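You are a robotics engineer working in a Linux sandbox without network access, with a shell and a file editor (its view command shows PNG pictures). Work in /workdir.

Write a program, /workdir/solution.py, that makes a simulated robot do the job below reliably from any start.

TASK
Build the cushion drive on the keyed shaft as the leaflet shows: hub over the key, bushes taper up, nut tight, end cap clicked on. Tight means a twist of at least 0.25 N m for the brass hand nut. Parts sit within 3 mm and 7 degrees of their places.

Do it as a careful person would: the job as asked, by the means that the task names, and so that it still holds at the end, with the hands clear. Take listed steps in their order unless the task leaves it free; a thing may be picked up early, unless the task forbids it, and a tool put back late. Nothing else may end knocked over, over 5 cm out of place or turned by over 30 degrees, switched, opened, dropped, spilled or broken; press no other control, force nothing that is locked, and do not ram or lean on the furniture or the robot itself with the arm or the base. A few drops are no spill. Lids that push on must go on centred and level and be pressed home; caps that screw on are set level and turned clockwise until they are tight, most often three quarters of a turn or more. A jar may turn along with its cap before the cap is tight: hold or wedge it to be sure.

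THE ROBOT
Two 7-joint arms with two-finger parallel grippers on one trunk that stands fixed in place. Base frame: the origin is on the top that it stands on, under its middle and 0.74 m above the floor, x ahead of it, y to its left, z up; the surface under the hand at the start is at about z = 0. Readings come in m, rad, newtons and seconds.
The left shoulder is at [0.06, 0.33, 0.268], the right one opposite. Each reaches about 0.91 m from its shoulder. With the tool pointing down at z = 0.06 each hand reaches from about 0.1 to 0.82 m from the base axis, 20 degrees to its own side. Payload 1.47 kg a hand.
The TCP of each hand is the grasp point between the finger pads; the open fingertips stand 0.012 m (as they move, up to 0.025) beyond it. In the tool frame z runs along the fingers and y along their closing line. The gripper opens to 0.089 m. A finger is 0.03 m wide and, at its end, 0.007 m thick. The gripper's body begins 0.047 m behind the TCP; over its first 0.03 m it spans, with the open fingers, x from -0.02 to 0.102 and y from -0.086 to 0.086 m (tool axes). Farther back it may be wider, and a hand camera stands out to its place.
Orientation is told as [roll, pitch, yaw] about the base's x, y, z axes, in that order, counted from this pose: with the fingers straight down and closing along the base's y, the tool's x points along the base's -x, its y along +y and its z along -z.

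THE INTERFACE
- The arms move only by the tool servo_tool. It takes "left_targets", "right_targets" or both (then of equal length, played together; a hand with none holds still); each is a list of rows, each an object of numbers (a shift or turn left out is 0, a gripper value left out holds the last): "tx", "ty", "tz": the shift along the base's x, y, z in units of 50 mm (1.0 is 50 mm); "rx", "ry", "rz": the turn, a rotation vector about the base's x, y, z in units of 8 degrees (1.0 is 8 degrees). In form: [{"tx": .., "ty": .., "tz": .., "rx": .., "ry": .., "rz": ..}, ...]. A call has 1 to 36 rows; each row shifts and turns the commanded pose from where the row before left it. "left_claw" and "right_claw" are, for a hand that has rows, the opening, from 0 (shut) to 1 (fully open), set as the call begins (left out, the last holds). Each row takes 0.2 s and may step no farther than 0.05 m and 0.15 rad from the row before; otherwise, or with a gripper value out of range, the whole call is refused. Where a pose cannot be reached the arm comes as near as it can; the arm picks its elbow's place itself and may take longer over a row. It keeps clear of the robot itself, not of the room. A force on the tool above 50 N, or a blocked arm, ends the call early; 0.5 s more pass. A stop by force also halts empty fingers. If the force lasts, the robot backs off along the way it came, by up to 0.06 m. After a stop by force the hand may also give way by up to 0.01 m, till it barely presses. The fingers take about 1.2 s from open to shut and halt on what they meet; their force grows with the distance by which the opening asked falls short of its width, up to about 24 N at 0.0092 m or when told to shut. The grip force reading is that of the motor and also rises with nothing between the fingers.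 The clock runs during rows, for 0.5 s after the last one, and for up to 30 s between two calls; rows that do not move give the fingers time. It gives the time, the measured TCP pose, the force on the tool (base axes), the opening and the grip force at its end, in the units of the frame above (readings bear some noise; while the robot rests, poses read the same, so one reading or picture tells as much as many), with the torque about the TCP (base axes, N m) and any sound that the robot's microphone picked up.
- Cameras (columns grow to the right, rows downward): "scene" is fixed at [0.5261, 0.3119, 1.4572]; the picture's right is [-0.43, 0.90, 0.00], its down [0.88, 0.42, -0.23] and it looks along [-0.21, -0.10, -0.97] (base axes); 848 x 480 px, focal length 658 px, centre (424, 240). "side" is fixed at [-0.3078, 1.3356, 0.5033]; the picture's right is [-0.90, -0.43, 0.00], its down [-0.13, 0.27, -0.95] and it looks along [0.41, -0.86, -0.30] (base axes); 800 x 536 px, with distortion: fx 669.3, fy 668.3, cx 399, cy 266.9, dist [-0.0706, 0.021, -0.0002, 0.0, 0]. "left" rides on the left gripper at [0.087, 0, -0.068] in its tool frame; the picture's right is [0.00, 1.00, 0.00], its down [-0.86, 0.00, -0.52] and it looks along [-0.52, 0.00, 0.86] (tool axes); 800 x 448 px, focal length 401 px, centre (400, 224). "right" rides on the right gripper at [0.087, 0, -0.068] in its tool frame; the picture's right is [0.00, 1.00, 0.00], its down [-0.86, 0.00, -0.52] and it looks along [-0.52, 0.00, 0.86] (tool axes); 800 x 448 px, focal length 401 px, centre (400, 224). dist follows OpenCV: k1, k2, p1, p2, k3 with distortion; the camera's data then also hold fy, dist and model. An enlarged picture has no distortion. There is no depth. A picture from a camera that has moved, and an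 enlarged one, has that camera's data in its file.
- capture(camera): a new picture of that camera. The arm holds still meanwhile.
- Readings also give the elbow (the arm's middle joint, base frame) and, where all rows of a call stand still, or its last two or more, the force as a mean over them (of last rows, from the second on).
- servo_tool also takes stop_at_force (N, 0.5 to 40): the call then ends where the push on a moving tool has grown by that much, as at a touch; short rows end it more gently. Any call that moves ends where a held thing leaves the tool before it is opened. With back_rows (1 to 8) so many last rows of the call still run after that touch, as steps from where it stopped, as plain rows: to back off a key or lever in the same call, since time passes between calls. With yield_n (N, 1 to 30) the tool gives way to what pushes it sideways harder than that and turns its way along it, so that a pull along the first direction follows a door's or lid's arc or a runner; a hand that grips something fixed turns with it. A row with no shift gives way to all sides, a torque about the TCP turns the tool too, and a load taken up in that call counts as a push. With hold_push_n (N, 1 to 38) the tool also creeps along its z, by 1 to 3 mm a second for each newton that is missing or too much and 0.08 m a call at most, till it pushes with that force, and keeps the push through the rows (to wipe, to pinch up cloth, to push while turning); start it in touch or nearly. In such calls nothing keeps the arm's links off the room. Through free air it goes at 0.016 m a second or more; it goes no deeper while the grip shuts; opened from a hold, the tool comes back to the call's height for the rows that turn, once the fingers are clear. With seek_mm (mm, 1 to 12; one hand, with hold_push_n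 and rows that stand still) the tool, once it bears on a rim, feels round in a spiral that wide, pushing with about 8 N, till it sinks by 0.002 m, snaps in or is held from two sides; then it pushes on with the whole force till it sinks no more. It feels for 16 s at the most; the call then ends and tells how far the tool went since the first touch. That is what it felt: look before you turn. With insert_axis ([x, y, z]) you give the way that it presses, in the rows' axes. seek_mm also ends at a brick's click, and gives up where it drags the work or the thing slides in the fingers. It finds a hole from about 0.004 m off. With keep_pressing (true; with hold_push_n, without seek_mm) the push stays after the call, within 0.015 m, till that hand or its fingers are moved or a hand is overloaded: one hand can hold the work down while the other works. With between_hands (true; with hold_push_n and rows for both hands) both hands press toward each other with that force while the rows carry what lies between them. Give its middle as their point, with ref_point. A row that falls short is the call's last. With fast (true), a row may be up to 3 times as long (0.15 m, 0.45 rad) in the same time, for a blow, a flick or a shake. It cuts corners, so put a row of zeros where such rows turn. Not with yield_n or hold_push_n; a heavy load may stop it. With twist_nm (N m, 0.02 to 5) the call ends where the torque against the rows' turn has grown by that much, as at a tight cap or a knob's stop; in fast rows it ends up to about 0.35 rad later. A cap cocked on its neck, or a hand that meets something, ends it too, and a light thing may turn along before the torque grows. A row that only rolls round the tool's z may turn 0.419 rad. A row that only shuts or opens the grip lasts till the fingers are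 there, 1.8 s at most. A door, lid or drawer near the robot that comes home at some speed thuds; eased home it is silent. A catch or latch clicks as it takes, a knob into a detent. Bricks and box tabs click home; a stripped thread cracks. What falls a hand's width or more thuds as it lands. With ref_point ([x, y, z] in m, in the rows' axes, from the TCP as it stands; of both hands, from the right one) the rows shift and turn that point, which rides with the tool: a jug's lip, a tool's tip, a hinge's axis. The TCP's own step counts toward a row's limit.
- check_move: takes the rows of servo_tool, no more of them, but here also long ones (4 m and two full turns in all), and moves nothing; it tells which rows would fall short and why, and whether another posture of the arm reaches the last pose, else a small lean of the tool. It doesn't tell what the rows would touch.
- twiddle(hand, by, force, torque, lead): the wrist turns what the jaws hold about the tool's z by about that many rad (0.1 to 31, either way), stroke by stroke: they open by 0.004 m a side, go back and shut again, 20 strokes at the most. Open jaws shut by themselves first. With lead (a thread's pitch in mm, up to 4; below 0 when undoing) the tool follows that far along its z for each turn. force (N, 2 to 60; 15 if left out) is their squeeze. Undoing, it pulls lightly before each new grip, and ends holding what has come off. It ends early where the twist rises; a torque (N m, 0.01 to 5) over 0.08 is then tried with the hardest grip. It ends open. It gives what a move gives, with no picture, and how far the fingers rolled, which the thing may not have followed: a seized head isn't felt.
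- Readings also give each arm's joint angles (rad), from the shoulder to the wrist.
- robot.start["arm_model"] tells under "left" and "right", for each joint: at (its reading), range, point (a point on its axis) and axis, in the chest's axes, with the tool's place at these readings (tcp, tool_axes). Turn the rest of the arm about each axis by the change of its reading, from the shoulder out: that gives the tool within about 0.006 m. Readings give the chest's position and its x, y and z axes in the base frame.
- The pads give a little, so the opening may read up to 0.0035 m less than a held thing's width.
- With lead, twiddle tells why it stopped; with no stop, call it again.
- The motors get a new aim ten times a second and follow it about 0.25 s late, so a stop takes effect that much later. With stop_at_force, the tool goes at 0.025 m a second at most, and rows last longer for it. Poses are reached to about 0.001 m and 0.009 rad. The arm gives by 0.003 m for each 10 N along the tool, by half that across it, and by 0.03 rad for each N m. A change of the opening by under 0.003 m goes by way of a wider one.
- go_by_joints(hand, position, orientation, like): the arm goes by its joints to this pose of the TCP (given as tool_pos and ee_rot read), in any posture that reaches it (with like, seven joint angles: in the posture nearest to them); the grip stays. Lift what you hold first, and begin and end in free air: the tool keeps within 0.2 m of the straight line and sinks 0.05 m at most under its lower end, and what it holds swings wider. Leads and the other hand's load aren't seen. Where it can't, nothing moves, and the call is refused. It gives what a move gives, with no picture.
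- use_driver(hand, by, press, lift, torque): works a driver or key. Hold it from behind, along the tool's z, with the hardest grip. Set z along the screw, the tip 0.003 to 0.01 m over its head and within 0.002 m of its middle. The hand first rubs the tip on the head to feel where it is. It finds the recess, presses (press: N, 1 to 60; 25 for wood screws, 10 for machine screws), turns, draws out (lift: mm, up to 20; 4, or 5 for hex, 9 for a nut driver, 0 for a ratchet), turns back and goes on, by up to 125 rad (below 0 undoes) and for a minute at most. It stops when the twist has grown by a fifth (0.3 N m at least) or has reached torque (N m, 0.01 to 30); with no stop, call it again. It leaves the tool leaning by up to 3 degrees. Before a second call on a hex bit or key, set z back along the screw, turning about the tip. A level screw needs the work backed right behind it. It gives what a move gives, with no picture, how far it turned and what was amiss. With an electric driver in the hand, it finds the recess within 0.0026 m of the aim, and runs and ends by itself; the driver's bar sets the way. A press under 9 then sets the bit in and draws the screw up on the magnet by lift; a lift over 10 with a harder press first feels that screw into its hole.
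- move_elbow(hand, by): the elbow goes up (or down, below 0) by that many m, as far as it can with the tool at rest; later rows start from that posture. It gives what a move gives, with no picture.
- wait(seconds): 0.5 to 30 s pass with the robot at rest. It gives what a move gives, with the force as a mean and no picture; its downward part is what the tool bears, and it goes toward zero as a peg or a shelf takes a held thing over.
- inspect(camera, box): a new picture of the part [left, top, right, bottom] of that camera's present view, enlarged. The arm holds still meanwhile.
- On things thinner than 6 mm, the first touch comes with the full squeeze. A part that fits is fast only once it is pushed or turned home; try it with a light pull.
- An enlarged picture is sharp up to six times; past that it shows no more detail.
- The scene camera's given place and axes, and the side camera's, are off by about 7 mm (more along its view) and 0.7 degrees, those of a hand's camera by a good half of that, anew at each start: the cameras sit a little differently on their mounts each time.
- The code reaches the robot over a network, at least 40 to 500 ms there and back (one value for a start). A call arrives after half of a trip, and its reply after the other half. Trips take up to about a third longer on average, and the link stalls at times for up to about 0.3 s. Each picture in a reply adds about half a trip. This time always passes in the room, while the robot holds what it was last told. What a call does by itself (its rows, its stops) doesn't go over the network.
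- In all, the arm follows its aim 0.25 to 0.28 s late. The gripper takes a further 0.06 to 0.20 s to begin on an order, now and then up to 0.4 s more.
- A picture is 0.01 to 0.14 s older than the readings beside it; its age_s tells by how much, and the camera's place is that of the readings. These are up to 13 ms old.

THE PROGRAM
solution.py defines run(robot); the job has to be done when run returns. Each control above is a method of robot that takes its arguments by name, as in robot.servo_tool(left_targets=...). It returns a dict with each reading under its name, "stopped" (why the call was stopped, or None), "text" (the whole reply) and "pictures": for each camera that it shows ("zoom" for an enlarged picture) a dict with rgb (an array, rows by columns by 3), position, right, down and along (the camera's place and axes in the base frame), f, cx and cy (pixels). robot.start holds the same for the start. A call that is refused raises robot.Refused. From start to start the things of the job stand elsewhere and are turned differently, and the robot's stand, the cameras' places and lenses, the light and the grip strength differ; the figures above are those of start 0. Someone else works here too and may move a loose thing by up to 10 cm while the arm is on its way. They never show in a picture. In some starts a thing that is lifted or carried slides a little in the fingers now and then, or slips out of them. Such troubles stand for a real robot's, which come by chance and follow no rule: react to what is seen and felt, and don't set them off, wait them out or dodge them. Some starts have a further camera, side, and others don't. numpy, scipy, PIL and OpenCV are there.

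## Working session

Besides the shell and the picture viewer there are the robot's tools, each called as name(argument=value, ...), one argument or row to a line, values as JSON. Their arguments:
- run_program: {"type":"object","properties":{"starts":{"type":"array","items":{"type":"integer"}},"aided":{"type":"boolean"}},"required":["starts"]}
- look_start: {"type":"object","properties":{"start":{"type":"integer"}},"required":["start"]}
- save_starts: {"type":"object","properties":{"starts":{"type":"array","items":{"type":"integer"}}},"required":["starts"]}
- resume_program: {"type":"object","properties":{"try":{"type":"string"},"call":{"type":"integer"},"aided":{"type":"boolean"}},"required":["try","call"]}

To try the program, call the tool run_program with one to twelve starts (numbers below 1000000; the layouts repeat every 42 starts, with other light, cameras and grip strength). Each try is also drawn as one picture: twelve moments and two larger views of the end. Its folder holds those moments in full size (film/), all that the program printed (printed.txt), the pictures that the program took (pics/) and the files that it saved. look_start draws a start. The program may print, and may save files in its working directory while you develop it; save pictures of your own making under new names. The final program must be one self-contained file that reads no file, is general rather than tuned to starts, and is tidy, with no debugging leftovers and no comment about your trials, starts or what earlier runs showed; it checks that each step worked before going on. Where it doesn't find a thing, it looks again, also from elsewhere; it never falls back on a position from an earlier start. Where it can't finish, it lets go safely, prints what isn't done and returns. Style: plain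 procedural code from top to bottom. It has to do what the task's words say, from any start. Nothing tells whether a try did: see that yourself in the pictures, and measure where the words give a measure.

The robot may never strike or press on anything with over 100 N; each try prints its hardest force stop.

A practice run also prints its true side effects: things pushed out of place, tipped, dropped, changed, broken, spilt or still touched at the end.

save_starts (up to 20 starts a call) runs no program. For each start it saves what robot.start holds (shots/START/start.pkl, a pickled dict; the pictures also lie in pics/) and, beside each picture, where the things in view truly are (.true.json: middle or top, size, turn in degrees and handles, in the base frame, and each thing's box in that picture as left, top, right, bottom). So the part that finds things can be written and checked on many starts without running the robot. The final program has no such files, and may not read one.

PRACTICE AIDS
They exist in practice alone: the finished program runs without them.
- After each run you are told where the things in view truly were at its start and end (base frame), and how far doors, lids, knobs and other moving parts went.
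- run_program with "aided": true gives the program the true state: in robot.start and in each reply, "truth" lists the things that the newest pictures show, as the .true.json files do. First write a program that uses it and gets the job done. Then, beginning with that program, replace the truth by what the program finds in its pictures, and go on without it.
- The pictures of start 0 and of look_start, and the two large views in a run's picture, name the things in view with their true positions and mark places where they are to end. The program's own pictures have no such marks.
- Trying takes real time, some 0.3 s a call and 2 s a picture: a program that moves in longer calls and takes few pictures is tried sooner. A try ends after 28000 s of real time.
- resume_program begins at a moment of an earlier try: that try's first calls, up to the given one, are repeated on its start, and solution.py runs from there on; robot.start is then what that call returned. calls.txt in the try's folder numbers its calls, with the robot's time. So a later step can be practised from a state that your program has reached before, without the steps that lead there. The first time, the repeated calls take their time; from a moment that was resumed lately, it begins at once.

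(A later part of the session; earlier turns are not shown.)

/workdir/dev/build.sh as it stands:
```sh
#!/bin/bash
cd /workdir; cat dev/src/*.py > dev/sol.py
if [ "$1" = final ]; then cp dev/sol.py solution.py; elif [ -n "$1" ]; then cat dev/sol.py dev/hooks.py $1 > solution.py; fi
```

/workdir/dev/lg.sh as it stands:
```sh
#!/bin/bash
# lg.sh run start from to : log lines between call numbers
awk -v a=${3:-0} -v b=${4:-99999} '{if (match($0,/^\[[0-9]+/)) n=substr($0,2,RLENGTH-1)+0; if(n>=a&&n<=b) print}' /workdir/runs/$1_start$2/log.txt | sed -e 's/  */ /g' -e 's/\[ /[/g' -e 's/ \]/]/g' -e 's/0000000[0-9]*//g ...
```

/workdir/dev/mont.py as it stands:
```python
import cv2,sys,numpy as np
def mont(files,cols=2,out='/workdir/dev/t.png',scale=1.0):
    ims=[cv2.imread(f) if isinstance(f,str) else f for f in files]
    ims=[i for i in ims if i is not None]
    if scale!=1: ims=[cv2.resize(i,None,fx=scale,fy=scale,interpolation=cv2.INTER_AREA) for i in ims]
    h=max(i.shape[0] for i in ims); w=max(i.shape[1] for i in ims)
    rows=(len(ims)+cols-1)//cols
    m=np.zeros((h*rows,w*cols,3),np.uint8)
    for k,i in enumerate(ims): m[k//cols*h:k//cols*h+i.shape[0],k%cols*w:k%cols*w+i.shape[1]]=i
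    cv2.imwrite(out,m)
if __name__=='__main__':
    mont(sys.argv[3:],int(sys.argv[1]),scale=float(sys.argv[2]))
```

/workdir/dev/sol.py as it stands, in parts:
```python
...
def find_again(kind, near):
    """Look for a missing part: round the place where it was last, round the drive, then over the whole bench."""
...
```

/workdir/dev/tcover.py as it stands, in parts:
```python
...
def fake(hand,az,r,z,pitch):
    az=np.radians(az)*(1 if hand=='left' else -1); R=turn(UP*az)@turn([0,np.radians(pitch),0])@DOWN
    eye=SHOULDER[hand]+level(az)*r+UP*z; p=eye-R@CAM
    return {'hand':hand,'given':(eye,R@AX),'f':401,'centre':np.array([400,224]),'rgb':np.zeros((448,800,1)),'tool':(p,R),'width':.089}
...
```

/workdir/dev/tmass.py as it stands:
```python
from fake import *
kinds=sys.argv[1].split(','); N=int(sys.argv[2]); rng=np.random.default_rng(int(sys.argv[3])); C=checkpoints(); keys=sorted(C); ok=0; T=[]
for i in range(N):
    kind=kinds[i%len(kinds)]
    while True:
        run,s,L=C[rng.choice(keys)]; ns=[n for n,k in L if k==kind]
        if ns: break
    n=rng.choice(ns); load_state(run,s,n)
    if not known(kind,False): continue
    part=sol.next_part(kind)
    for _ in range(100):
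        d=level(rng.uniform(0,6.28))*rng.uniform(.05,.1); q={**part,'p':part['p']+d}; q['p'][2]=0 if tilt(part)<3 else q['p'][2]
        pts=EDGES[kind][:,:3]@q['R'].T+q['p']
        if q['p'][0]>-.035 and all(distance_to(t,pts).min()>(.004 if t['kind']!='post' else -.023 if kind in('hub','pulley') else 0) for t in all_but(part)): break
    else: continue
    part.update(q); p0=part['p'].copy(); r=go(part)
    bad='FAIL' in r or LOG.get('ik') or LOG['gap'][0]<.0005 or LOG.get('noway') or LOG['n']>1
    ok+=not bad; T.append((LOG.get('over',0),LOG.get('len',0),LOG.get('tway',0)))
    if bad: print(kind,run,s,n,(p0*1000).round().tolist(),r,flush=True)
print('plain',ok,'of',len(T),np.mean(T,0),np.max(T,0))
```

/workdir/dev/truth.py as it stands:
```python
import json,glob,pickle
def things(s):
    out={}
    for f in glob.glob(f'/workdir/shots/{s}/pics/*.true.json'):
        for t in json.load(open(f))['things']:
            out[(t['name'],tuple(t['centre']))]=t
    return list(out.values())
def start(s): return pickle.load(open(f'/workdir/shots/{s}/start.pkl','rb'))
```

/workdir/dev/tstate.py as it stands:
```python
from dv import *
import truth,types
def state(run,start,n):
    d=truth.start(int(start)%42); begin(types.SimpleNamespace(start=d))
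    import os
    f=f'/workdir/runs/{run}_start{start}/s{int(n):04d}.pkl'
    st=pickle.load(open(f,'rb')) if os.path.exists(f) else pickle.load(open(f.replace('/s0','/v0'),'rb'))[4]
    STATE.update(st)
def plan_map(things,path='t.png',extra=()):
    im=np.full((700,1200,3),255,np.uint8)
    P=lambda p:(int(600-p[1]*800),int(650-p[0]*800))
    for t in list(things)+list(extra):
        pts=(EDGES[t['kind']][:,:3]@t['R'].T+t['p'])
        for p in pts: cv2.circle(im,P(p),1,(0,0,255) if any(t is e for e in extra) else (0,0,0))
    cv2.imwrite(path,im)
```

resume_program(
  try="021_start70",
  call=447,
  aided=true,
)

```text
start 70: the program ran to its end; ended at 916 s after 66 calls; force stops 0; side effects: none; picture: runs/025_start70/film.png
truly, at the start (base frame, m): small steel hub middle [0.08, 0.163, 0.023], turned -46.0 degrees; drive pin middle [0.358, 0.384, 0.018], turned 113.0 degrees; red rubber bush middle [0.428, -0.107, 0.011], turned -92.0 degrees; drive pin middle [0.445, 0.206, 0.018], turned -97.0 degrees; drive pin middle [0.407, 0.282, 0.018], turned 63.0 degrees; red rubber bush middle [0.426, -0.165, 0.011], turned 119.0 degrees; drive pin middle [0.316, 0.221, 0.018], turned 160.0 degrees; red rubber bush middle [0.361, -0.204, 0.011], turned -118.0 degrees; drive pin middle [0.075, 0.415, 0.018], turned -134.0 degrees; red rubber bush middle [0.422, -0.02, 0.011], turned 101.0 degrees; drive pin middle [0.262, 0.293, 0.018], turned 147.0 degrees; red rubber bush middle [0.39, -0.272, 0.011], turned 78.0 degrees; bronze bearing sleeve middle [0.434, 0.43, 0.019], turned 51.0 degrees; blue pulley middle [0.229, -0.223, 0.016], turned -6.0 degrees; thick steel washer middle [0.12, -0.028, 0.004], turned 94.0 degrees; black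 spacer middle [0.366, 0.011, 0.008], turned 158.0 degrees
truly, at the end (base frame, m): small steel hub middle [0.25, 0.0, 0.051], turned -88.0 degrees; red rubber bush middle [0.214, -0.022, 0.062], turned -89.0 degrees; drive pin middle [0.214, -0.022, 0.046], turned -145.0 degrees; red rubber bush middle [0.214, 0.019, 0.051], turned -148.0 degrees; drive pin middle [0.286, 0.022, 0.046], turned 12.0 degrees; red rubber bush middle [0.288, -0.019, 0.067], turned 155.0 degrees; drive pin middle [0.249, 0.042, 0.046], turned 124.0 degrees; red rubber bush middle [0.254, -0.188, 0.026], turned -5.0 degrees; drive pin middle [0.238, -0.026, 0.045], turned -103.0 degrees; red rubber bush middle [0.269, 0.034, 0.047], turned 31.0 degrees; drive pin middle [0.287, -0.02, 0.046], turned 99.0 degrees; red rubber bush middle [0.254, -0.045, 0.047], turned 132.0 degrees; bronze bearing sleeve middle [0.434, 0.43, 0.019], turned 51.0 degrees; blue pulley middle [0.229, -0.223, 0.016], turned -6.0 degrees; thick steel washer middle [0.12, -0.028, 0.004], turned 94.0 degrees; black spacer middle [0.366, 0.011, 0.008], turned 158.0 degrees
done bush
```

resume_program(
  try="021_start43",
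  call=534,
  aided=true,
)

```text
start 43: the program ran to its end; ended at 932 s after 37 calls; force stops 0; side effects: none; picture: runs/026_start43/film.png
truly, at the start (base frame, m): small steel hub middle [0.492, 0.372, 0.023], turned 100.0 degrees; drive pin middle [0.298, 0.243, 0.018], turned 30.0 degrees; red rubber bush middle [0.417, 0.088, 0.011], turned 117.0 degrees; drive pin middle [0.355, 0.306, 0.018], turned -116.0 degrees; red rubber bush middle [0.354, 0.161, 0.011], turned 19.0 degrees; drive pin middle [0.465, 0.018, 0.018], turned -84.0 degrees; red rubber bush middle [0.479, 0.108, 0.011], turned -53.0 degrees; drive pin middle [0.212, 0.326, 0.018], turned 34.0 degrees; red rubber bush middle [0.486, -0.225, 0.011], turned 87.0 degrees; drive pin middle [0.464, 0.228, 0.018], turned 8.0 degrees; red rubber bush middle [0.296, 0.193, 0.011], turned -29.0 degrees; drive pin middle [0.298, 0.346, 0.018], turned 108.0 degrees; red rubber bush middle [0.303, -0.064, 0.011], turned -18.0 degrees; bronze bearing sleeve middle [0.127, 0.47, 0.019], turned -55.0 degrees; blue pulley middle [0.165, -0.142, 0.016], turned 142.0 degrees; thick steel washer middle [0.312, -0.219, 0.004], turned -122.0 degrees
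truly, at the end (base frame, m): small steel hub middle [0.3, 0.05, 0.051], turned -92.0 degrees; drive pin middle [0.302, 0.092, 0.046], turned 11.0 degrees; red rubber bush middle [0.337, 0.069, 0.051], turned 53.0 degrees; drive pin middle [0.263, 0.031, 0.046], turned -172.0 degrees; red rubber bush middle [0.263, 0.031, 0.051], turned -8.0 degrees; drive pin middle [0.264, 0.073, 0.046], turned -104.0 degrees; red rubber bush middle [0.428, 0.038, 0.011], turned -134.0 degrees; drive pin middle [0.298, 0.008, 0.046], turned -21.0 degrees; red rubber bush middle [0.265, 0.073, 0.051], turned 130.0 degrees; drive pin middle [0.335, 0.028, 0.046], turned -22.0 degrees; red rubber bush middle [0.302, 0.092, 0.051], turned -45.0 degrees; drive pin middle [0.337, 0.07, 0.046], turned 65.0 degrees; red rubber bush middle [0.335, 0.028, 0.051], turned -29.0 degrees; bronze bearing sleeve middle [0.351, 0.162, 0.019], turned -154.0 degrees; blue pulley middle [0.3, 0.05, 0.052], turned 147.0 degrees; thick steel washer middle [0.3, 0.05, 0.079], turned -86.0 degrees
done spacer
```

```bash
cd /workdir/dev; W=200 ./lg.sh 025 70 | grep -E "choose|SHORT|inspect|measure_held|insert|find_again|sighting|check_seated|width': 0}" | cut -c1-220; python3 odd.py 026;  W=200 ./lg.sh 026 43 | grep -E "choose|inspect|measure_held|insert|check_seated"
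```

```text
[448 779] <choose_plan 9.4s> bush right cost 4.58 open 0.035 lean 0 pick [0.3273 0.0293 0.0424] to bush [389.5 -60. 11.] tilt 90.0 hd 0 yaw 0.0 m 0.00
[449 790] move right [0.287 -0.019 0.21] SHORT err [0.1 -0. 24.9] [2. 0. -1.] F [-0.2 -0.6 -1.3] w 0.0278 
[453 794] <inspect_part 0.3s> False bush [325.5 39.7 11.] tilt 90.0 hd -75 yaw 105.1 m 0.63 moved [0. 0. 0.] | true off [8.7 -28.5 0.] tilt 90 yaw 180.0
[465 813] <find_again 5.3s> ['bush [336.6 10.8 11.] tilt 90.0 hd -90 yaw 89.9 m 0.62']
[465 813] <choose_plan 6.1s> bush left cost 1.55 open 0.035 lean 0 pick [0.3316 0.0003 0.029] to bush [389.5 -60. 11.] tilt 90.0 hd 0 yaw 0.0 m 0.00
[469 831] <inspect_part 0.2s> True bush [336.6 10.6 11.] tilt 90.0 hd -90 yaw 89.5 m 0.57 moved [-0. -0.2 0.] | true off [0.5 0.9 -0.] tilt 90 yaw 180.0
[474 836] move left [0.331 -0.001 0.029] ok err [0.8 1. -0.5] [-2. -1. -6.] F [0.4 -0.7 -1.1] w 0.0208 {'width': 0} 
[478 842] <measure_held 0.3s> True shift(tool) [-0.13 0.54 0.] turn [0. -0. 1.2] bush [359.6 -30.4 37.6] tilt 90.0 hd -91 yaw 25.4 m 0.48 | true off [0.7 0.9 0.4] tilt 89 yaw 179.0
[482 846] move left [0.355 -0.038 0.026] SHORT err [0.1 -0.9 2.9] [0. -1. -2.] F [-0.2 0.7 0.6] w 0.0208 {'saf': 8} 
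[482 846] <insert 0.0s> True off seat [0. 0.5 0.1]
[484 850] <choose_plan 1.3s> bush right cost 4.97 open 0.036 lean 60 pick [0.36 -0.0571 0.0284] to drive
[491 864] <inspect_part 0.2s> True bush [363.5 -28.6 11.] tilt 90.0 hd -89 yaw 92.3 m 0.63 moved [3.5 0.9 -0.] | true off [-0.6 0.1 0.] tilt 90 yaw -179.0
[496 870] move right [0.363 -0.056 0.03] ok err [0.2 -0.4 -0.4] [7. -3. -3.] F [0.3 1. -0.5] w 0.022 {'width': 0} 
[501 882] <measure_held 0.3s> True shift(tool) [-0.64 -0.22 0.] turn [0. -0. -0.1] bush [214.2 19.6 84.5] tilt 0.3 hd -66 yaw -60.2 m 0.45 | true off [-0.2 0.5 -0.] tilt 0 yaw -145.0
[505 887] move right [0.204 0.036 0.063] SHORT err [1. -0.4 25.4] [5. 2. 1.] F [-1.3 0.1 0.9] w 0.022 {'saf': 8} 
[506 905] move right [0.205 0.036 0.088] SHORT err [-0.6 -0.1 -21.3] [-5. -10. -23.] F [-1.4 0.5 7.5] w 0.022 {'hold_push_n': 12, 'seek_mm': 2, 'insert_axis': [0, 0, -1]} 
[506 905] <insert 0.0s> True off seat [-0.6 -0.5 0.5]
[510 909] <check_seated 0.2s> True bush [214.5 17.8 39.5] tilt 0.0 hd 127 yaw 0.0 m 0.67 | true off [-0.5 1.2 1.] tilt 0 yaw -148.0
== 43 seeks {}
   spacer [535 852] <choose_plan> None
   spacer [544 873] <sightings_on_things> ['spacer [334.1 10.9 57.8] t 19.6 hd -98 yaw -0.5 m 0.55None', 'spacer [322.5 -0.9 32.] t 170.3 hd 137 yaw -179.8 m 0.48None', 'spacer [33
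   spacer [544 873] <find_again> ['spacer [334.1 10.9 57.8] t 19.6 hd -98 yaw -0.5 m 0.55']
[535 852] <choose_plan 7.5s> None
[544 873] <choose_plan 1.0s> spacer left cost 2.87 open 0.046 lean 20 pick [0.3325 -0.0008 0.091] to drive
[548 902] <inspect_part 0.2s> True spacer [334.1 11.5 57.8] tilt 19.6 hd -98 yaw -0.8 m 0.46 moved [-0.1 0.6 0.] None
[558 915] <measure_held 0.4s> True shift(tool) [0.24 -0.22 -0.] turn [-0. -0. -0.] spacer [300.7 51.5 142.8] tilt 0.3 hd 32 yaw 22.4 m 0.45 None
[564 922] <insert 0.0s> True off seat [-0.2 -0.2 -1.6]
[568 926] <check_seated 0.2s> True spacer [300.5 50. 82.2] tilt 0.0 hd -120 yaw -0.0 m 0.48 None
```

```bash
cd /workdir/dev; cp -r src src_026; ./build.sh /workdir/dev/p_none.py
```

```text
(no output)
```

run_program(
  starts=[88,90,92,93,94,97,98],
  aided=true,
)

```text
start 88: the program ran to its end; ended at 1109 s after 556 calls; force stops 0; side effects: none; picture: runs/027_start88/film.png
truly, at the start (base frame, m): small steel hub middle [0.158, -0.046, 0.023], turned -141.0 degrees; drive pin middle [0.363, 0.047, 0.018], turned 83.0 degrees; red rubber bush middle [0.401, -0.372, 0.011], turned 155.0 degrees; drive pin middle [0.219, -0.257, 0.018], turned 26.0 degrees; red rubber bush middle [0.344, -0.103, 0.011], turned 6.0 degrees; drive pin middle [0.169, 0.119, 0.018], turned 83.0 degrees; red rubber bush middle [0.462, -0.539, 0.011], turned -153.0 degrees; drive pin middle [0.284, 0.123, 0.018], turned 175.0 degrees; red rubber bush middle [0.478, -0.418, 0.011], turned -40.0 degrees; drive pin middle [0.347, 0.0, 0.018], turned -54.0 degrees; red rubber bush middle [0.468, -0.207, 0.011], turned 36.0 degrees; drive pin middle [0.372, -0.483, 0.018], turned 71.0 degrees; red rubber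 bush middle [0.466, -0.33, 0.011], turned 77.0 degrees; bronze bearing sleeve middle [0.472, -0.037, 0.019], turned -158.0 degrees; blue pulley middle [0.268, -0.393, 0.016], turned 2.0 degrees; thick steel washer middle [0.054, -0.491, 0.004], turned -44.0 degrees
truly, at the end (base frame, m): small steel hub middle [0.3, -0.25, 0.051], turned -89.0 degrees; drive pin middle [0.264, -0.229, 0.046], turned 57.0 degrees; red rubber bush middle [0.337, -0.229, 0.051], turned 179.0 degrees; drive pin middle [0.336, -0.229, 0.046], turned 20.0 degrees; red rubber bush middle [0.337, -0.27, 0.051], turned -18.0 degrees; drive pin middle [0.301, -0.292, 0.046], turned 11.0 degrees; red rubber bush middle [0.264, -0.271, 0.051], turned -95.0 degrees; drive pin middle [0.264, -0.271, 0.046], turned 126.0 degrees; red rubber bush middle [0.301, -0.292, 0.051], turned -11.0 degrees; drive pin middle [0.3, -0.208, 0.046], turned -70.0 degrees; red rubber bush middle [0.264, -0.229, 0.051], turned 51.0 degrees; drive pin middle [0.337, -0.27, 0.046], turned 110.0 degrees; red rubber bush middle [0.3, -0.208, 0.051], turned 110.0 degrees; bronze bearing sleeve middle [0.3, -0.25, 0.055], turned -176.0 degrees; blue pulley middle [0.301, -0.249, 0.057], turned 30.0 degrees; thick steel washer middle [0.3, -0.25, 0.078], turned 79.0 degrees
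The nut is tight: 0.41 N m.
The drive is built.
snapped True 1109 s, real 1250

start 90: the program ran to its end; ended at 3295 s after 1299 calls; force stops 0; side effects: none; picture: runs/027_start90/film.png
truly, at the start (base frame, m): small steel hub middle [0.331, 0.182, 0.023], turned 45.0 degrees; drive pin middle [0.463, 0.233, 0.018], turned -41.0 degrees; red rubber bush middle [0.407, -0.25, 0.011], turned 179.0 degrees; drive pin middle [0.503, 0.152, 0.018], turned 93.0 degrees; red rubber bush middle [0.229, -0.33, 0.011], turned 1.0 degrees; drive pin middle [0.486, 0.075, 0.018], turned -162.0 degrees; red rubber bush middle [0.177, 0.022, 0.011], turned -143.0 degrees; drive pin middle [0.161, 0.244, 0.018], turned -158.0 degrees; red rubber bush middle [0.107, 0.015, 0.011], turned 167.0 degrees; drive pin middle [0.217, 0.323, 0.018], turned -3.0 degrees; red rubber bush middle [0.558, -0.186, 0.011], turned -19.0 degrees; drive pin middle [0.22, 0.067, 0.018], turned -39.0 degrees; red rubber bush middle [0.438, 0.039, 0.011], turned 160.0 degrees; bronze bearing sleeve middle [0.522, 0.354, 0.019], turned -44.0 degrees; blue pulley middle [0.182, -0.228, 0.016], turned 0.0 degrees; thick steel washer middle [0.34, -0.277, 0.004], turned 1.0 degrees
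truly, at the end (base frame, m): small steel hub middle [0.3, 0.0, 0.051], turned -90.0 degrees; drive pin middle [0.264, 0.022, 0.046], turned -87.0 degrees; red rubber bush middle [0.264, 0.022, 0.051], turned -134.0 degrees; drive pin middle [0.3, 0.043, 0.046], turned 78.0 degrees; red rubber bush middle [0.3, 0.043, 0.051], turned 120.0 degrees; drive pin middle [0.336, -0.021, 0.046], turned -173.0 degrees; red rubber bush middle [0.3, -0.042, 0.051], turned -162.0 degrees; drive pin middle [0.336, 0.021, 0.046], turned -125.0 degrees; red rubber bush middle [0.336, 0.022, 0.051], turned 133.0 degrees; drive pin middle [0.264, -0.02, 0.046], turned -86.0 degrees; red rubber bush middle [0.264, -0.02, 0.051], turned 41.0 degrees; drive pin middle [0.3, -0.041, 0.046], turned -35.0 degrees; red rubber bush middle [0.336, -0.021, 0.051], turned -148.0 degrees; bronze bearing sleeve middle [0.3, 0.001, 0.055], turned -94.0 degrees; blue pulley middle [0.3, 0.001, 0.057], turned -90.0 degrees; thick steel washer middle [0.3, 0.0, 0.078], turned 50.0 degrees
The nut is tight: 0.51 N m.
Not done: cap; a cap could not be fitted.
snapped False 3295 s, real 4385

start 92: the program ran to its end; ended at 1567 s after 632 calls; force stops 0; side effects: none; picture: runs/027_start92/film.png
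truly, at the start (base frame, m): small steel hub middle [0.131, 0.483, 0.023], turned 127.0 degrees; drive pin middle [0.296, 0.629, 0.018], turned -51.0 degrees; red rubber bush middle [0.48, 0.15, 0.011], turned -87.0 degrees; drive pin middle [0.399, 0.723, 0.018], turned 70.0 degrees; red rubber bush middle [0.467, 0.275, 0.011], turned -34.0 degrees; drive pin middle [0.447, 0.495, 0.018], turned -52.0 degrees; red rubber bush middle [0.373, 0.386, 0.011], turned 113.0 degrees; drive pin middle [0.476, 0.558, 0.018], turned 107.0 degrees; red rubber bush middle [0.49, 0.21, 0.011], turned 168.0 degrees; drive pin middle [0.495, 0.415, 0.018], turned -164.0 degrees; red rubber bush middle [0.276, 0.398, 0.011], turned 116.0 degrees; drive pin middle [0.209, 0.341, 0.018], turned -173.0 degrees; red rubber bush middle [0.42, 0.117, 0.011], turned -79.0 degrees; bronze bearing sleeve middle [0.361, 0.629, 0.019], turned 126.0 degrees; blue pulley middle [0.281, 0.077, 0.016], turned -19.0 degrees; thick steel washer middle [0.545, -0.083, 0.004], turned 157.0 degrees
truly, at the end (base frame, m): small steel hub middle [0.3, 0.25, 0.051], turned -91.0 degrees; drive pin middle [0.337, 0.271, 0.046], turned -120.0 degrees; red rubber bush middle [0.264, 0.272, 0.051], turned -79.0 degrees; drive pin middle [0.264, 0.272, 0.046], turned 4.0 degrees; red rubber bush middle [0.337, 0.271, 0.051], turned -45.0 degrees; drive pin middle [0.3, 0.208, 0.046], turned -102.0 degrees; red rubber bush middle [0.3, 0.208, 0.051], turned 65.0 degrees; drive pin middle [0.263, 0.23, 0.046], turned 56.0 degrees; red rubber bush middle [0.263, 0.23, 0.051], turned 154.0 degrees; drive pin middle [0.301, 0.292, 0.046], turned 168.0 degrees; red rubber bush middle [0.336, 0.229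, 0.051], turned 83.0 degrees; drive pin middle [0.336, 0.229, 0.046], turned 174.0 degrees; red rubber bush middle [0.3, 0.293, 0.051], turned -62.0 degrees; bronze bearing sleeve middle [0.3, 0.251, 0.055], turned 66.0 degrees; blue pulley middle [0.301, 0.251, 0.057], turned -31.0 degrees; thick steel washer middle [0.3, 0.25, 0.079], turned 175.0 degrees
Not done: nut, cap; the nut did not come tight.
snapped False 1567 s, real 2133

start 93: the program ran to its end; ended at 1091 s after 608 calls; force stops 0; side effects: none; picture: runs/027_start93/film.png
truly, at the start (base frame, m): small steel hub middle [0.314, 0.28, 0.023], turned 41.0 degrees; drive pin middle [0.497, 0.406, 0.018], turned 112.0 degrees; red rubber bush middle [0.359, -0.258, 0.011], turned 31.0 degrees; drive pin middle [0.317, 0.442, 0.018], turned -172.0 degrees; red rubber bush middle [0.216, 0.015, 0.011], turned -147.0 degrees; drive pin middle [0.498, 0.149, 0.018], turned 119.0 degrees; red rubber bush middle [0.417, 0.038, 0.011], turned -97.0 degrees; drive pin middle [0.17, 0.391, 0.018], turned -86.0 degrees; red rubber bush middle [0.36, -0.196, 0.011], turned -105.0 degrees; drive pin middle [0.335, 0.118, 0.018], turned -102.0 degrees; red rubber bush middle [0.509, -0.057, 0.011], turned -46.0 degrees; red rubber bush middle [0.472, -0.245, 0.011], turned 64.0 degrees; bronze bearing sleeve middle [0.49, 0.229, 0.019], turned -49.0 degrees; blue pulley middle [0.217, -0.143, 0.016], turned -142.0 degrees; thick steel washer middle [0.292, -0.356, 0.004], turned 74.0 degrees; black spacer middle [0.504, -0.314, 0.008], turned 34.0 degrees
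truly, at the end (base frame, m): small steel hub middle [0.3, 0.0, 0.051], turned -92.0 degrees; drive pin middle [0.302, 0.042, 0.046], turned 56.0 degrees; red rubber bush middle [0.336, -0.022, 0.051], turned 64.0 degrees; drive pin middle [0.263, -0.02, 0.046], turned 103.0 degrees; red rubber bush middle [0.263, -0.02, 0.051], turned -147.0 degrees; drive pin middle [0.299, -0.042, 0.046], turned 79.0 degrees; red rubber bush middle [0.302, 0.042, 0.051], turned -105.0 degrees; drive pin middle [0.337, 0.019, 0.046], turned -132.0 degrees; red rubber bush middle [0.264, 0.022, 0.051], turned -71.0 degrees; drive pin middle [0.265, 0.022, 0.046], turned -126.0 degrees; red rubber bush middle [0.299, -0.042, 0.051], turned -66.0 degrees; drive pin middle [0.336, -0.023, 0.046], turned 9.0 degrees; red rubber bush middle [0.337, 0.02, 0.051], turned 98.0 degrees; bronze bearing sleeve middle [0.3, 0.0, 0.055], turned -104.0 degrees; blue pulley middle [0.301, 0.0, 0.057], turned -152.0 degrees; thick steel washer middle [0.3, 0.0, 0.079], turned 141.0 degrees
The nut is tight: 0.32 N m.
The drive is built.
snapped True 1090 s, real 1215

start 94: the program ran to its end; ended at 1212 s after 669 calls; force stops 56, the hardest at 68 N; side effects: none; picture: runs/027_start94/film.png
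truly, at the start (base frame, m): small steel hub middle [0.14, 0.056, 0.023], turned 8.0 degrees; red rubber bush middle [0.599, -0.192, 0.011], turned 109.0 degrees; drive pin middle [0.421, -0.282, 0.018], turned 93.0 degrees; red rubber bush middle [0.186, -0.15, 0.011], turned -1.0 degrees; drive pin middle [0.006, 0.092, 0.018], turned -7.0 degrees; red rubber bush middle [0.677, -0.277, 0.011], turned -155.0 degrees; drive pin middle [0.477, -0.195, 0.018], turned 88.0 degrees; red rubber bush middle [0.46, -0.144, 0.011], turned 90.0 degrees; drive pin middle [0.192, -0.088, 0.018], turned 158.0 degrees; red rubber bush middle [0.508, -0.357, 0.011], turned -13.0 degrees; drive pin middle [0.531, -0.133, 0.018], turned -136.0 degrees; red rubber bush middle [0.615, -0.32, 0.011], turned -61.0 degrees; bronze bearing sleeve middle [-0.037, 0.16, 0.019], turned 164.0 degrees; blue pulley middle [0.255, -0.374, 0.016], turned -151.0 degrees; thick steel washer middle [0.588, -0.484, 0.004], turned 122.0 degrees; black spacer middle [0.466, -0.515, 0.008], turned -151.0 degrees
truly, at the end (base frame, m): small steel hub middle [0.318, -0.177, 0.051], turned -43.0 degrees; drive pin middle [0.278, -0.189, 0.046], turned -174.0 degrees; red rubber bush middle [0.349, -0.206, 0.051], turned 129.0 degrees; drive pin middle [0.309, -0.218, 0.046], turned 126.0 degrees; red rubber bush middle [0.328, -0.136, 0.051], turned 20.0 degrees; drive pin middle [0.288, -0.148, 0.046], turned 37.0 degrees; red rubber bush middle [0.278, -0.188, 0.051], turned -129.0 degrees; drive pin middle [0.349, -0.205, 0.046], turned 103.0 degrees; red rubber bush middle [0.359, -0.165, 0.051], turned 98.0 degrees; drive pin middle [0.328, -0.136, 0.046], turned 173.0 degrees; red rubber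 bush middle [0.288, -0.148, 0.051], turned 37.0 degrees; drive pin middle [0.359, -0.164, 0.046], turned -121.0 degrees; red rubber bush middle [0.309, -0.218, 0.051], turned -16.0 degrees; bronze bearing sleeve middle [0.318, -0.177, 0.055], turned 147.0 degrees; blue pulley middle [0.319, -0.177, 0.057], turned -104.0 degrees; thick steel washer middle [0.319, -0.177, 0.078], turned 168.0 degrees
The nut is tight: 0.46 N m.
The drive is built.
snapped True 1212 s, real 1451

start 97: the program ran to its end; ended at 2292 s after 1090 calls; force stops 12, the hardest at 62 N; side effects: none; picture: runs/027_start97/film.png
truly, at the start (base frame, m): small steel hub middle [0.048, 0.169, 0.023], turned -35.0 degrees; drive pin middle [0.42, 0.403, 0.018], turned 39.0 degrees; red rubber bush middle [0.393, -0.073, 0.011], turned 14.0 degrees; drive pin middle [0.227, 0.326, 0.018], turned -93.0 degrees; red rubber bush middle [0.383, 0.042, 0.011], turned -9.0 degrees; drive pin middle [0.094, 0.489, 0.018], turned 59.0 degrees; red rubber bush middle [0.5, -0.194, 0.011], turned -160.0 degrees; drive pin middle [0.174, 0.21, 0.018], turned -23.0 degrees; red rubber bush middle [0.314, 0.219, 0.011], turned 92.0 degrees; drive pin middle [0.369, 0.101, 0.018], turned -74.0 degrees; red rubber bush middle [0.451, 0.079, 0.011], turned 5.0 degrees; drive pin middle [0.436, -0.126, 0.018], turned 130.0 degrees; red rubber bush middle [0.432, -0.201, 0.011], turned 93.0 degrees; bronze bearing sleeve middle [0.301, 0.411, 0.019], turned 54.0 degrees; blue pulley middle [0.262, -0.108, 0.016], turned 80.0 degrees; thick steel washer middle [0.119, -0.223, 0.004], turned 136.0 degrees
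truly, at the end (base frame, m): small steel hub middle [0.25, 0.1, 0.051], turned -89.0 degrees; drive pin middle [0.25, 0.058, 0.046], turned 42.0 degrees; red rubber bush middle [0.393, -0.073, 0.011], turned 14.0 degrees; drive pin middle [0.287, 0.08, 0.046], turned -122.0 degrees; red rubber bush middle [0.383, 0.042, 0.011], turned -9.0 degrees; drive pin middle [0.214, 0.079, 0.046], turned -93.0 degrees; red rubber bush middle [0.5, -0.194, 0.011], turned -160.0 degrees; drive pin middle [0.286, 0.122, 0.046], turned -6.0 degrees; red rubber bush middle [0.314, 0.219, 0.011], turned 92.0 degrees; drive pin middle [0.326, 0.138, 0.008], turned -150.0 degrees; red rubber bush middle [0.451, 0.079, 0.011], turned 5.0 degrees; drive pin middle [0.214, 0.121, 0.046], turned 177.0 degrees; red rubber bush middle [0.432, -0.201, 0.011], turned 93.0 degrees; bronze bearing sleeve middle [0.301, 0.411, 0.019], turned 54.0 degrees; blue pulley middle [0.262, -0.108, 0.016], turned 80.0 degrees; thick steel washer middle [0.119, -0.223, 0.004], turned 136.0 degrees
Not done: pin, bush, sleeve, pulley, washer, spacer, nut, cap; a pin could not be fitted.
snapped False 2292 s, real 2607

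start 98: the program ran to its end; ended at 1054 s after 569 calls; force stops 0; side effects: none; picture: runs/027_start98/film.png
truly, at the start (base frame, m): small steel hub middle [0.188, 0.256, 0.023], turned 73.0 degrees; drive pin middle [0.307, 0.337, 0.018], turned 108.0 degrees; red rubber bush middle [0.445, -0.021, 0.011], turned -29.0 degrees; drive pin middle [0.589, 0.275, 0.018], turned -130.0 degrees; red rubber bush middle [0.173, 0.158, 0.011], turned -33.0 degrees; drive pin middle [0.438, 0.447, 0.018], turned 99.0 degrees; red rubber bush middle [0.499, 0.106, 0.011], turned -41.0 degrees; drive pin middle [0.341, 0.247, 0.018], turned -166.0 degrees; red rubber bush middle [0.232, -0.304, 0.011], turned 176.0 degrees; drive pin middle [0.283, 0.292, 0.018], turned -153.0 degrees; red rubber bush middle [0.453, -0.109, 0.011], turned -127.0 degrees; drive pin middle [0.493, -0.02, 0.018], turned -85.0 degrees; red rubber bush middle [0.435, -0.183, 0.011], turned 58.0 degrees; bronze bearing sleeve middle [0.265, 0.41, 0.019], turned 146.0 degrees; blue pulley middle [0.175, -0.102, 0.016], turned -150.0 degrees; thick steel washer middle [0.169, -0.252, 0.004], turned -15.0 degrees
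truly, at the end (base frame, m): small steel hub middle [0.3, 0.05, 0.051], turned -90.0 degrees; drive pin middle [0.336, 0.071, 0.046], turned 62.0 degrees; red rubber bush middle [0.3, 0.008, 0.051], turned -38.0 degrees; drive pin middle [0.3, 0.008, 0.046], turned -155.0 degrees; red rubber bush middle [0.336, 0.029, 0.051], turned -6.0 degrees; drive pin middle [0.336, 0.029, 0.046], turned 36.0 degrees; red rubber bush middle [0.336, 0.071, 0.051], turned -60.0 degrees; drive pin middle [0.263, 0.029, 0.046], turned 147.0 degrees; red rubber bush middle [0.3, 0.092, 0.051], turned -133.0 degrees; drive pin middle [0.3, 0.092, 0.046], turned 169.0 degrees; red rubber bush middle [0.263, 0.071, 0.051], turned -86.0 degrees; drive pin middle [0.263, 0.071, 0.046], turned -102.0 degrees; red rubber bush middle [0.263, 0.029, 0.051], turned 97.0 degrees; bronze bearing sleeve middle [0.3, 0.05, 0.055], turned 82.0 degrees; blue pulley middle [0.3, 0.05, 0.057], turned -150.0 degrees; thick steel washer middle [0.3, 0.05, 0.078], turned 83.0 degrees
The nut is tight: 0.34 N m.
The drive is built.
snapped True 1054 s, real 1129
```

```bash
cd /workdir/dev
python3 odd.py 027 94 | cut -c1-210 | awk 'NR<=34'; echo ...; python3 odd.py 027 94 | wc -l
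```

```text
== 94 seeks {'bush': 6, 'spacer': 1}
    [1 2] go_by_joints stopped: stopped (left hand): the arm was blocked [('the left wrist leant on something, up to 91 N', ''), ('stops so far', 1)]
    [1 2] gbj left [0.06 0.77 0.42] SHORT err [422. -510.2 -10.1] [110. 160. 2336.] F [-0.1 0.6 0.1] w 0.0889
    [2 6] servo_tool stopped: stopped in row 20 (left hand): the force on the tool passed its limit at 61 N (the readings are from after the stop) [('the left wrist leant on 
    [2 6] move left [0.06 0.77 0.42] SHORT err [498. -548.5 -73.9] [1. -159. 2646.] F [-2.3 0.5 1.4] w 0.0889
    [3 10] go_by_joints stopped: [('stops so far', '2, the hardest at 61 N')]
    [4 11] wait stopped: [('stops so far', '2, the hardest at 61 N')]
    [6 12] go_by_joints stopped: stopped (left hand): the force on the tool passed its limit at 54 N (the readings are from after the stop) [('stops so far', '3, the hardest 
    [6 12] gbj left [0.06 0.77 0.42] SHORT err [494.9 -545.2 -74.5] [0. -173. 2753.] F [-0.3 -0.5 0.5] w 0.0889
    [7 14] servo_tool stopped: stopped in row 5 (left hand): the force on the tool passed its limit at 62 N (the readings are from after the stop) [('stops so far', '4, the h
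    [7 14] move left [0.06 0.77 0.42] SHORT err [495.6 -541.7 -77.] [-20. -254. 2746.] F [0.4 -0.4 0.1] w 0.0889
    [8 15] go_by_joints stopped: [('stops so far', '4, the hardest at 62 N')]
    [9 16] wait stopped: [('stops so far', '4, the hardest at 62 N')]
    [11 18] go_by_joints stopped: stopped (left hand): the force on the tool passed its limit at 61 N (the readings are from after the stop) [('stops so far', '5, the hardest
    [11 18] gbj left [0.06 0.77 0.42] SHORT err [492.7 -531.8 -76.2] [-43. -313. 2873.] F [-0.1 -1.3 0.3] w 0.0889
    [12 19] servo_tool stopped: stopped in row 6 (left hand): the force on the tool passed its limit at 64 N (the readings are from after the stop) [('stops so far', '6, the 
    [12 19] move left [0.06 0.77 0.42] SHORT err [492.2 -532.3 -77.6] [-29. -288. 2871.] F [1.3 3.1 -0.4] w 0.0889
    [13 21] go_by_joints stopped: [('stops so far', '6, the hardest at 64 N')]
    [14 22] wait stopped: [('stops so far', '6, the hardest at 64 N')]
    [16 23] go_by_joints stopped: stopped (left hand): the force on the tool passed its limit at 55 N (the readings are from after the stop) [('stops so far', '7, the hardest
    [16 23] gbj left [0.06 0.77 0.42] SHORT err [488.5 -529.7 -75.7] [-25. -268. 2914.] F [-0.3 0.1 -0.2] w 0.0889
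    [17 24] servo_tool stopped: stopped in row 5 (left hand): the force on the tool passed its limit at 51 N (the readings are from after the stop) [('stops so far', '8, the 
    [17 24] move left [0.06 0.77 0.42] SHORT err [489. -531.8 -77.1] [-14. -256. 2910.] F [-0.2 -0.4 -0.1] w 0.0889
    [18 26] go_by_joints stopped: [('stops so far', '8, the hardest at 64 N')]
    [19 27] wait stopped: [('stops so far', '8, the hardest at 64 N')]
    [21 28] go_by_joints stopped: stopped (left hand): the force on the tool passed its limit at 55 N (the readings are from after the stop) [('stops so far', '9, the hardest
    [21 28] gbj left [0.06 0.77 0.42] SHORT err [485.7 -526.6 -75.9] [-38. -338. 2897.] F [1.5 1.2 0.5] w 0.0889
    [22 30] servo_tool stopped: stopped in row 5 (left hand): the force on the tool passed its limit at 54 N (the readings are from after the stop) [('stops so far', '10, the
    [22 30] move left [0.06 0.77 0.42] SHORT err [485.3 -533.8 -76.6] [-32. -265. 2982.] F [-0.5 1.8 -0.4] w 0.0889
    [23 32] go_by_joints stopped: [('stops so far', '10, the hardest at 64 N')]
    [24 33] wait stopped: [('stops so far', '10, the hardest at 64 N')]
    [26 34] go_by_joints stopped: stopped (left hand): the force on the tool passed its limit at 50 N (the readings are from after the stop) [('stops so far', '11, the hardes
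    [26 34] gbj left [0.06 0.77 0.42] SHORT err [481.7 -533.6 -76.8] [-34. -287. 3019.] F [-1.1 -1.1 -0.3] w 0.0889
    [27 36] servo_tool stopped: stopped in row 5 (left hand): the force on the tool passed its limit at 55 N (the readings are from after the stop) [('stops so far', '12, the
...
377
```

```bash
cd /workdir/dev; ls ../runs/027_start94/film | head -20; head -5 ../runs/027_start94/calls.txt | cut -c1-300; python3 - <<'E'
import truth,numpy as np
from mont import mont
import cv2
np.set_printoptions(precision=3,suppress=True)
d=truth.start(10)
for k in ('left_tool_pos','left_ee_rot','left_joint angles','right_tool_pos','right_joint angles'): print(k,d[k])
mont([cv2.resize(p['rgb'][:,:,::-1],(800,450)) for p in d['pictures'].values()],2,scale=.9)
for s in range(42):
    d=truth.start(s); print(s,np.array(d['left_tool_pos']),np.array(d['right_tool_pos']),end=' | ' if s%2==0 else '\n')
E
```

```text
00_0s.png
01_34s.png
02_59s.png
03_104s.png
04_184s.png
05_266s.png
06_371s.png
07_471s.png
08_648s.png
09_889s.png
10_1041s.png
11_1212s.png
1 2.0 s go_by_joints
2 6.5 s servo_tool
3 10.0 s go_by_joints
4 11.0 s wait
5 11.1 s capture
left_tool_pos [0.3868, -0.0611, 0.3108]
left_ee_rot [0.0, 0.0, 0.0]
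left_joint angles [0.705, 0.105, 0.182, 1.679, -0.019, 1.358, -2.251]
right_tool_pos [0.3183, -0.481, 0.411]
right_joint angles [-0.925, -0.579, 0.251, 2.016, 0.138, 1.689, 2.445]
0 [0.392 0.246 0.319] [ 0.383 -0.082  0.417] | 1 [0.352 0.172 0.406] [ 0.37  -0.129  0.352]
2 [ 0.316 -0.056  0.414] [ 0.33  -0.396  0.414] | 3 [0.281 0.273 0.414] [ 0.391 -0.018  0.415]
4 [ 0.318 -0.036  0.4  ] [ 0.356 -0.492  0.385] | 5 [0.385 0.071 0.418] [ 0.363 -0.287  0.374]
6 [0.385 0.074 0.381] [ 0.383 -0.259  0.337] | 7 [0.357 0.161 0.393] [ 0.349 -0.177  0.348]
8 [0.383 0.494 0.362] [0.316 0.051 0.373] | 9 [0.383 0.083 0.361] [ 0.434 -0.278  0.349]
10 [ 0.387 -0.061  0.311] [ 0.318 -0.481  0.411] | 11 [0.384 0.076 0.343] [ 0.348 -0.18   0.416]
12 [0.375 0.272 0.319] [ 0.39  -0.035  0.319] | 13 [0.387 0.254 0.384] [ 0.371 -0.126  0.314]
14 [0.374 0.117 0.378] [ 0.35  -0.175  0.351] | 15 [0.378 0.101 0.352] [ 0.396 -0.239  0.33 ]
16 [0.068 0.73  0.346] [0.39  0.03  0.324] | 17 [0.366 0.139 0.406] [ 0.359 -0.156  0.321]
18 [0.376 0.109 0.371] [ 0.356 -0.163  0.399] | 19 [0.42  0.195 0.384] [ 0.365 -0.141  0.417]
20 [0.318 0.228 0.418] [ 0.327 -0.33   0.357] | 21 [0.34  0.194 0.362] [ 0.375 -0.115  0.406]
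22 [0.462 0.029 0.311] [ 0.309 -0.241  0.405] | 23 [0.462 0.027 0.361] [ 0.405 -0.518  0.401]
24 [0.068 0.73  0.395] [0.391 0.023 0.378] | 25 [0.463 0.017 0.372] [ 0.355 -0.297  0.33 ]
26 [ 0.39  -0.037  0.329] [ 0.186 -0.71   0.404] | 27 [0.382 0.087 0.387] [ 0.307 -0.244  0.411]
28 [ 0.391 -0.028  0.414] [ 0.361 -0.388  0.312] | 29 [0.346 0.184 0.373] [ 0.37  -0.128  0.387]
30 [0.35  0.176 0.388] [ 0.355 -0.165  0.412] | 31 [0.382 0.087 0.341] [ 0.414 -0.276  0.396]
32 [0.383 0.083 0.417] [ 0.355 -0.164  0.352] | 33 [0.355 0.165 0.329] [ 0.416 -0.204  0.312]
34 [0.401 0.231 0.317] [ 0.55  -0.33   0.317] | 35 [0.381 0.09  0.408] [ 0.348 -0.18   0.398]
36 [0.37  0.278 0.349] [ 0.463 -0.016  0.367] | 37 [0.362 0.148 0.414] [ 0.366 -0.14   0.331]
38 [0.367 0.135 0.327] [ 0.348 -0.179  0.361] | 39 [0.196 0.707 0.377] [0.462 0.021 0.357]
40 [0.338 0.197 0.414] [ 0.379 -0.097  0.367] | 41 [0.374 0.118 0.362] [ 0.378 -0.267  0.34 ]
```

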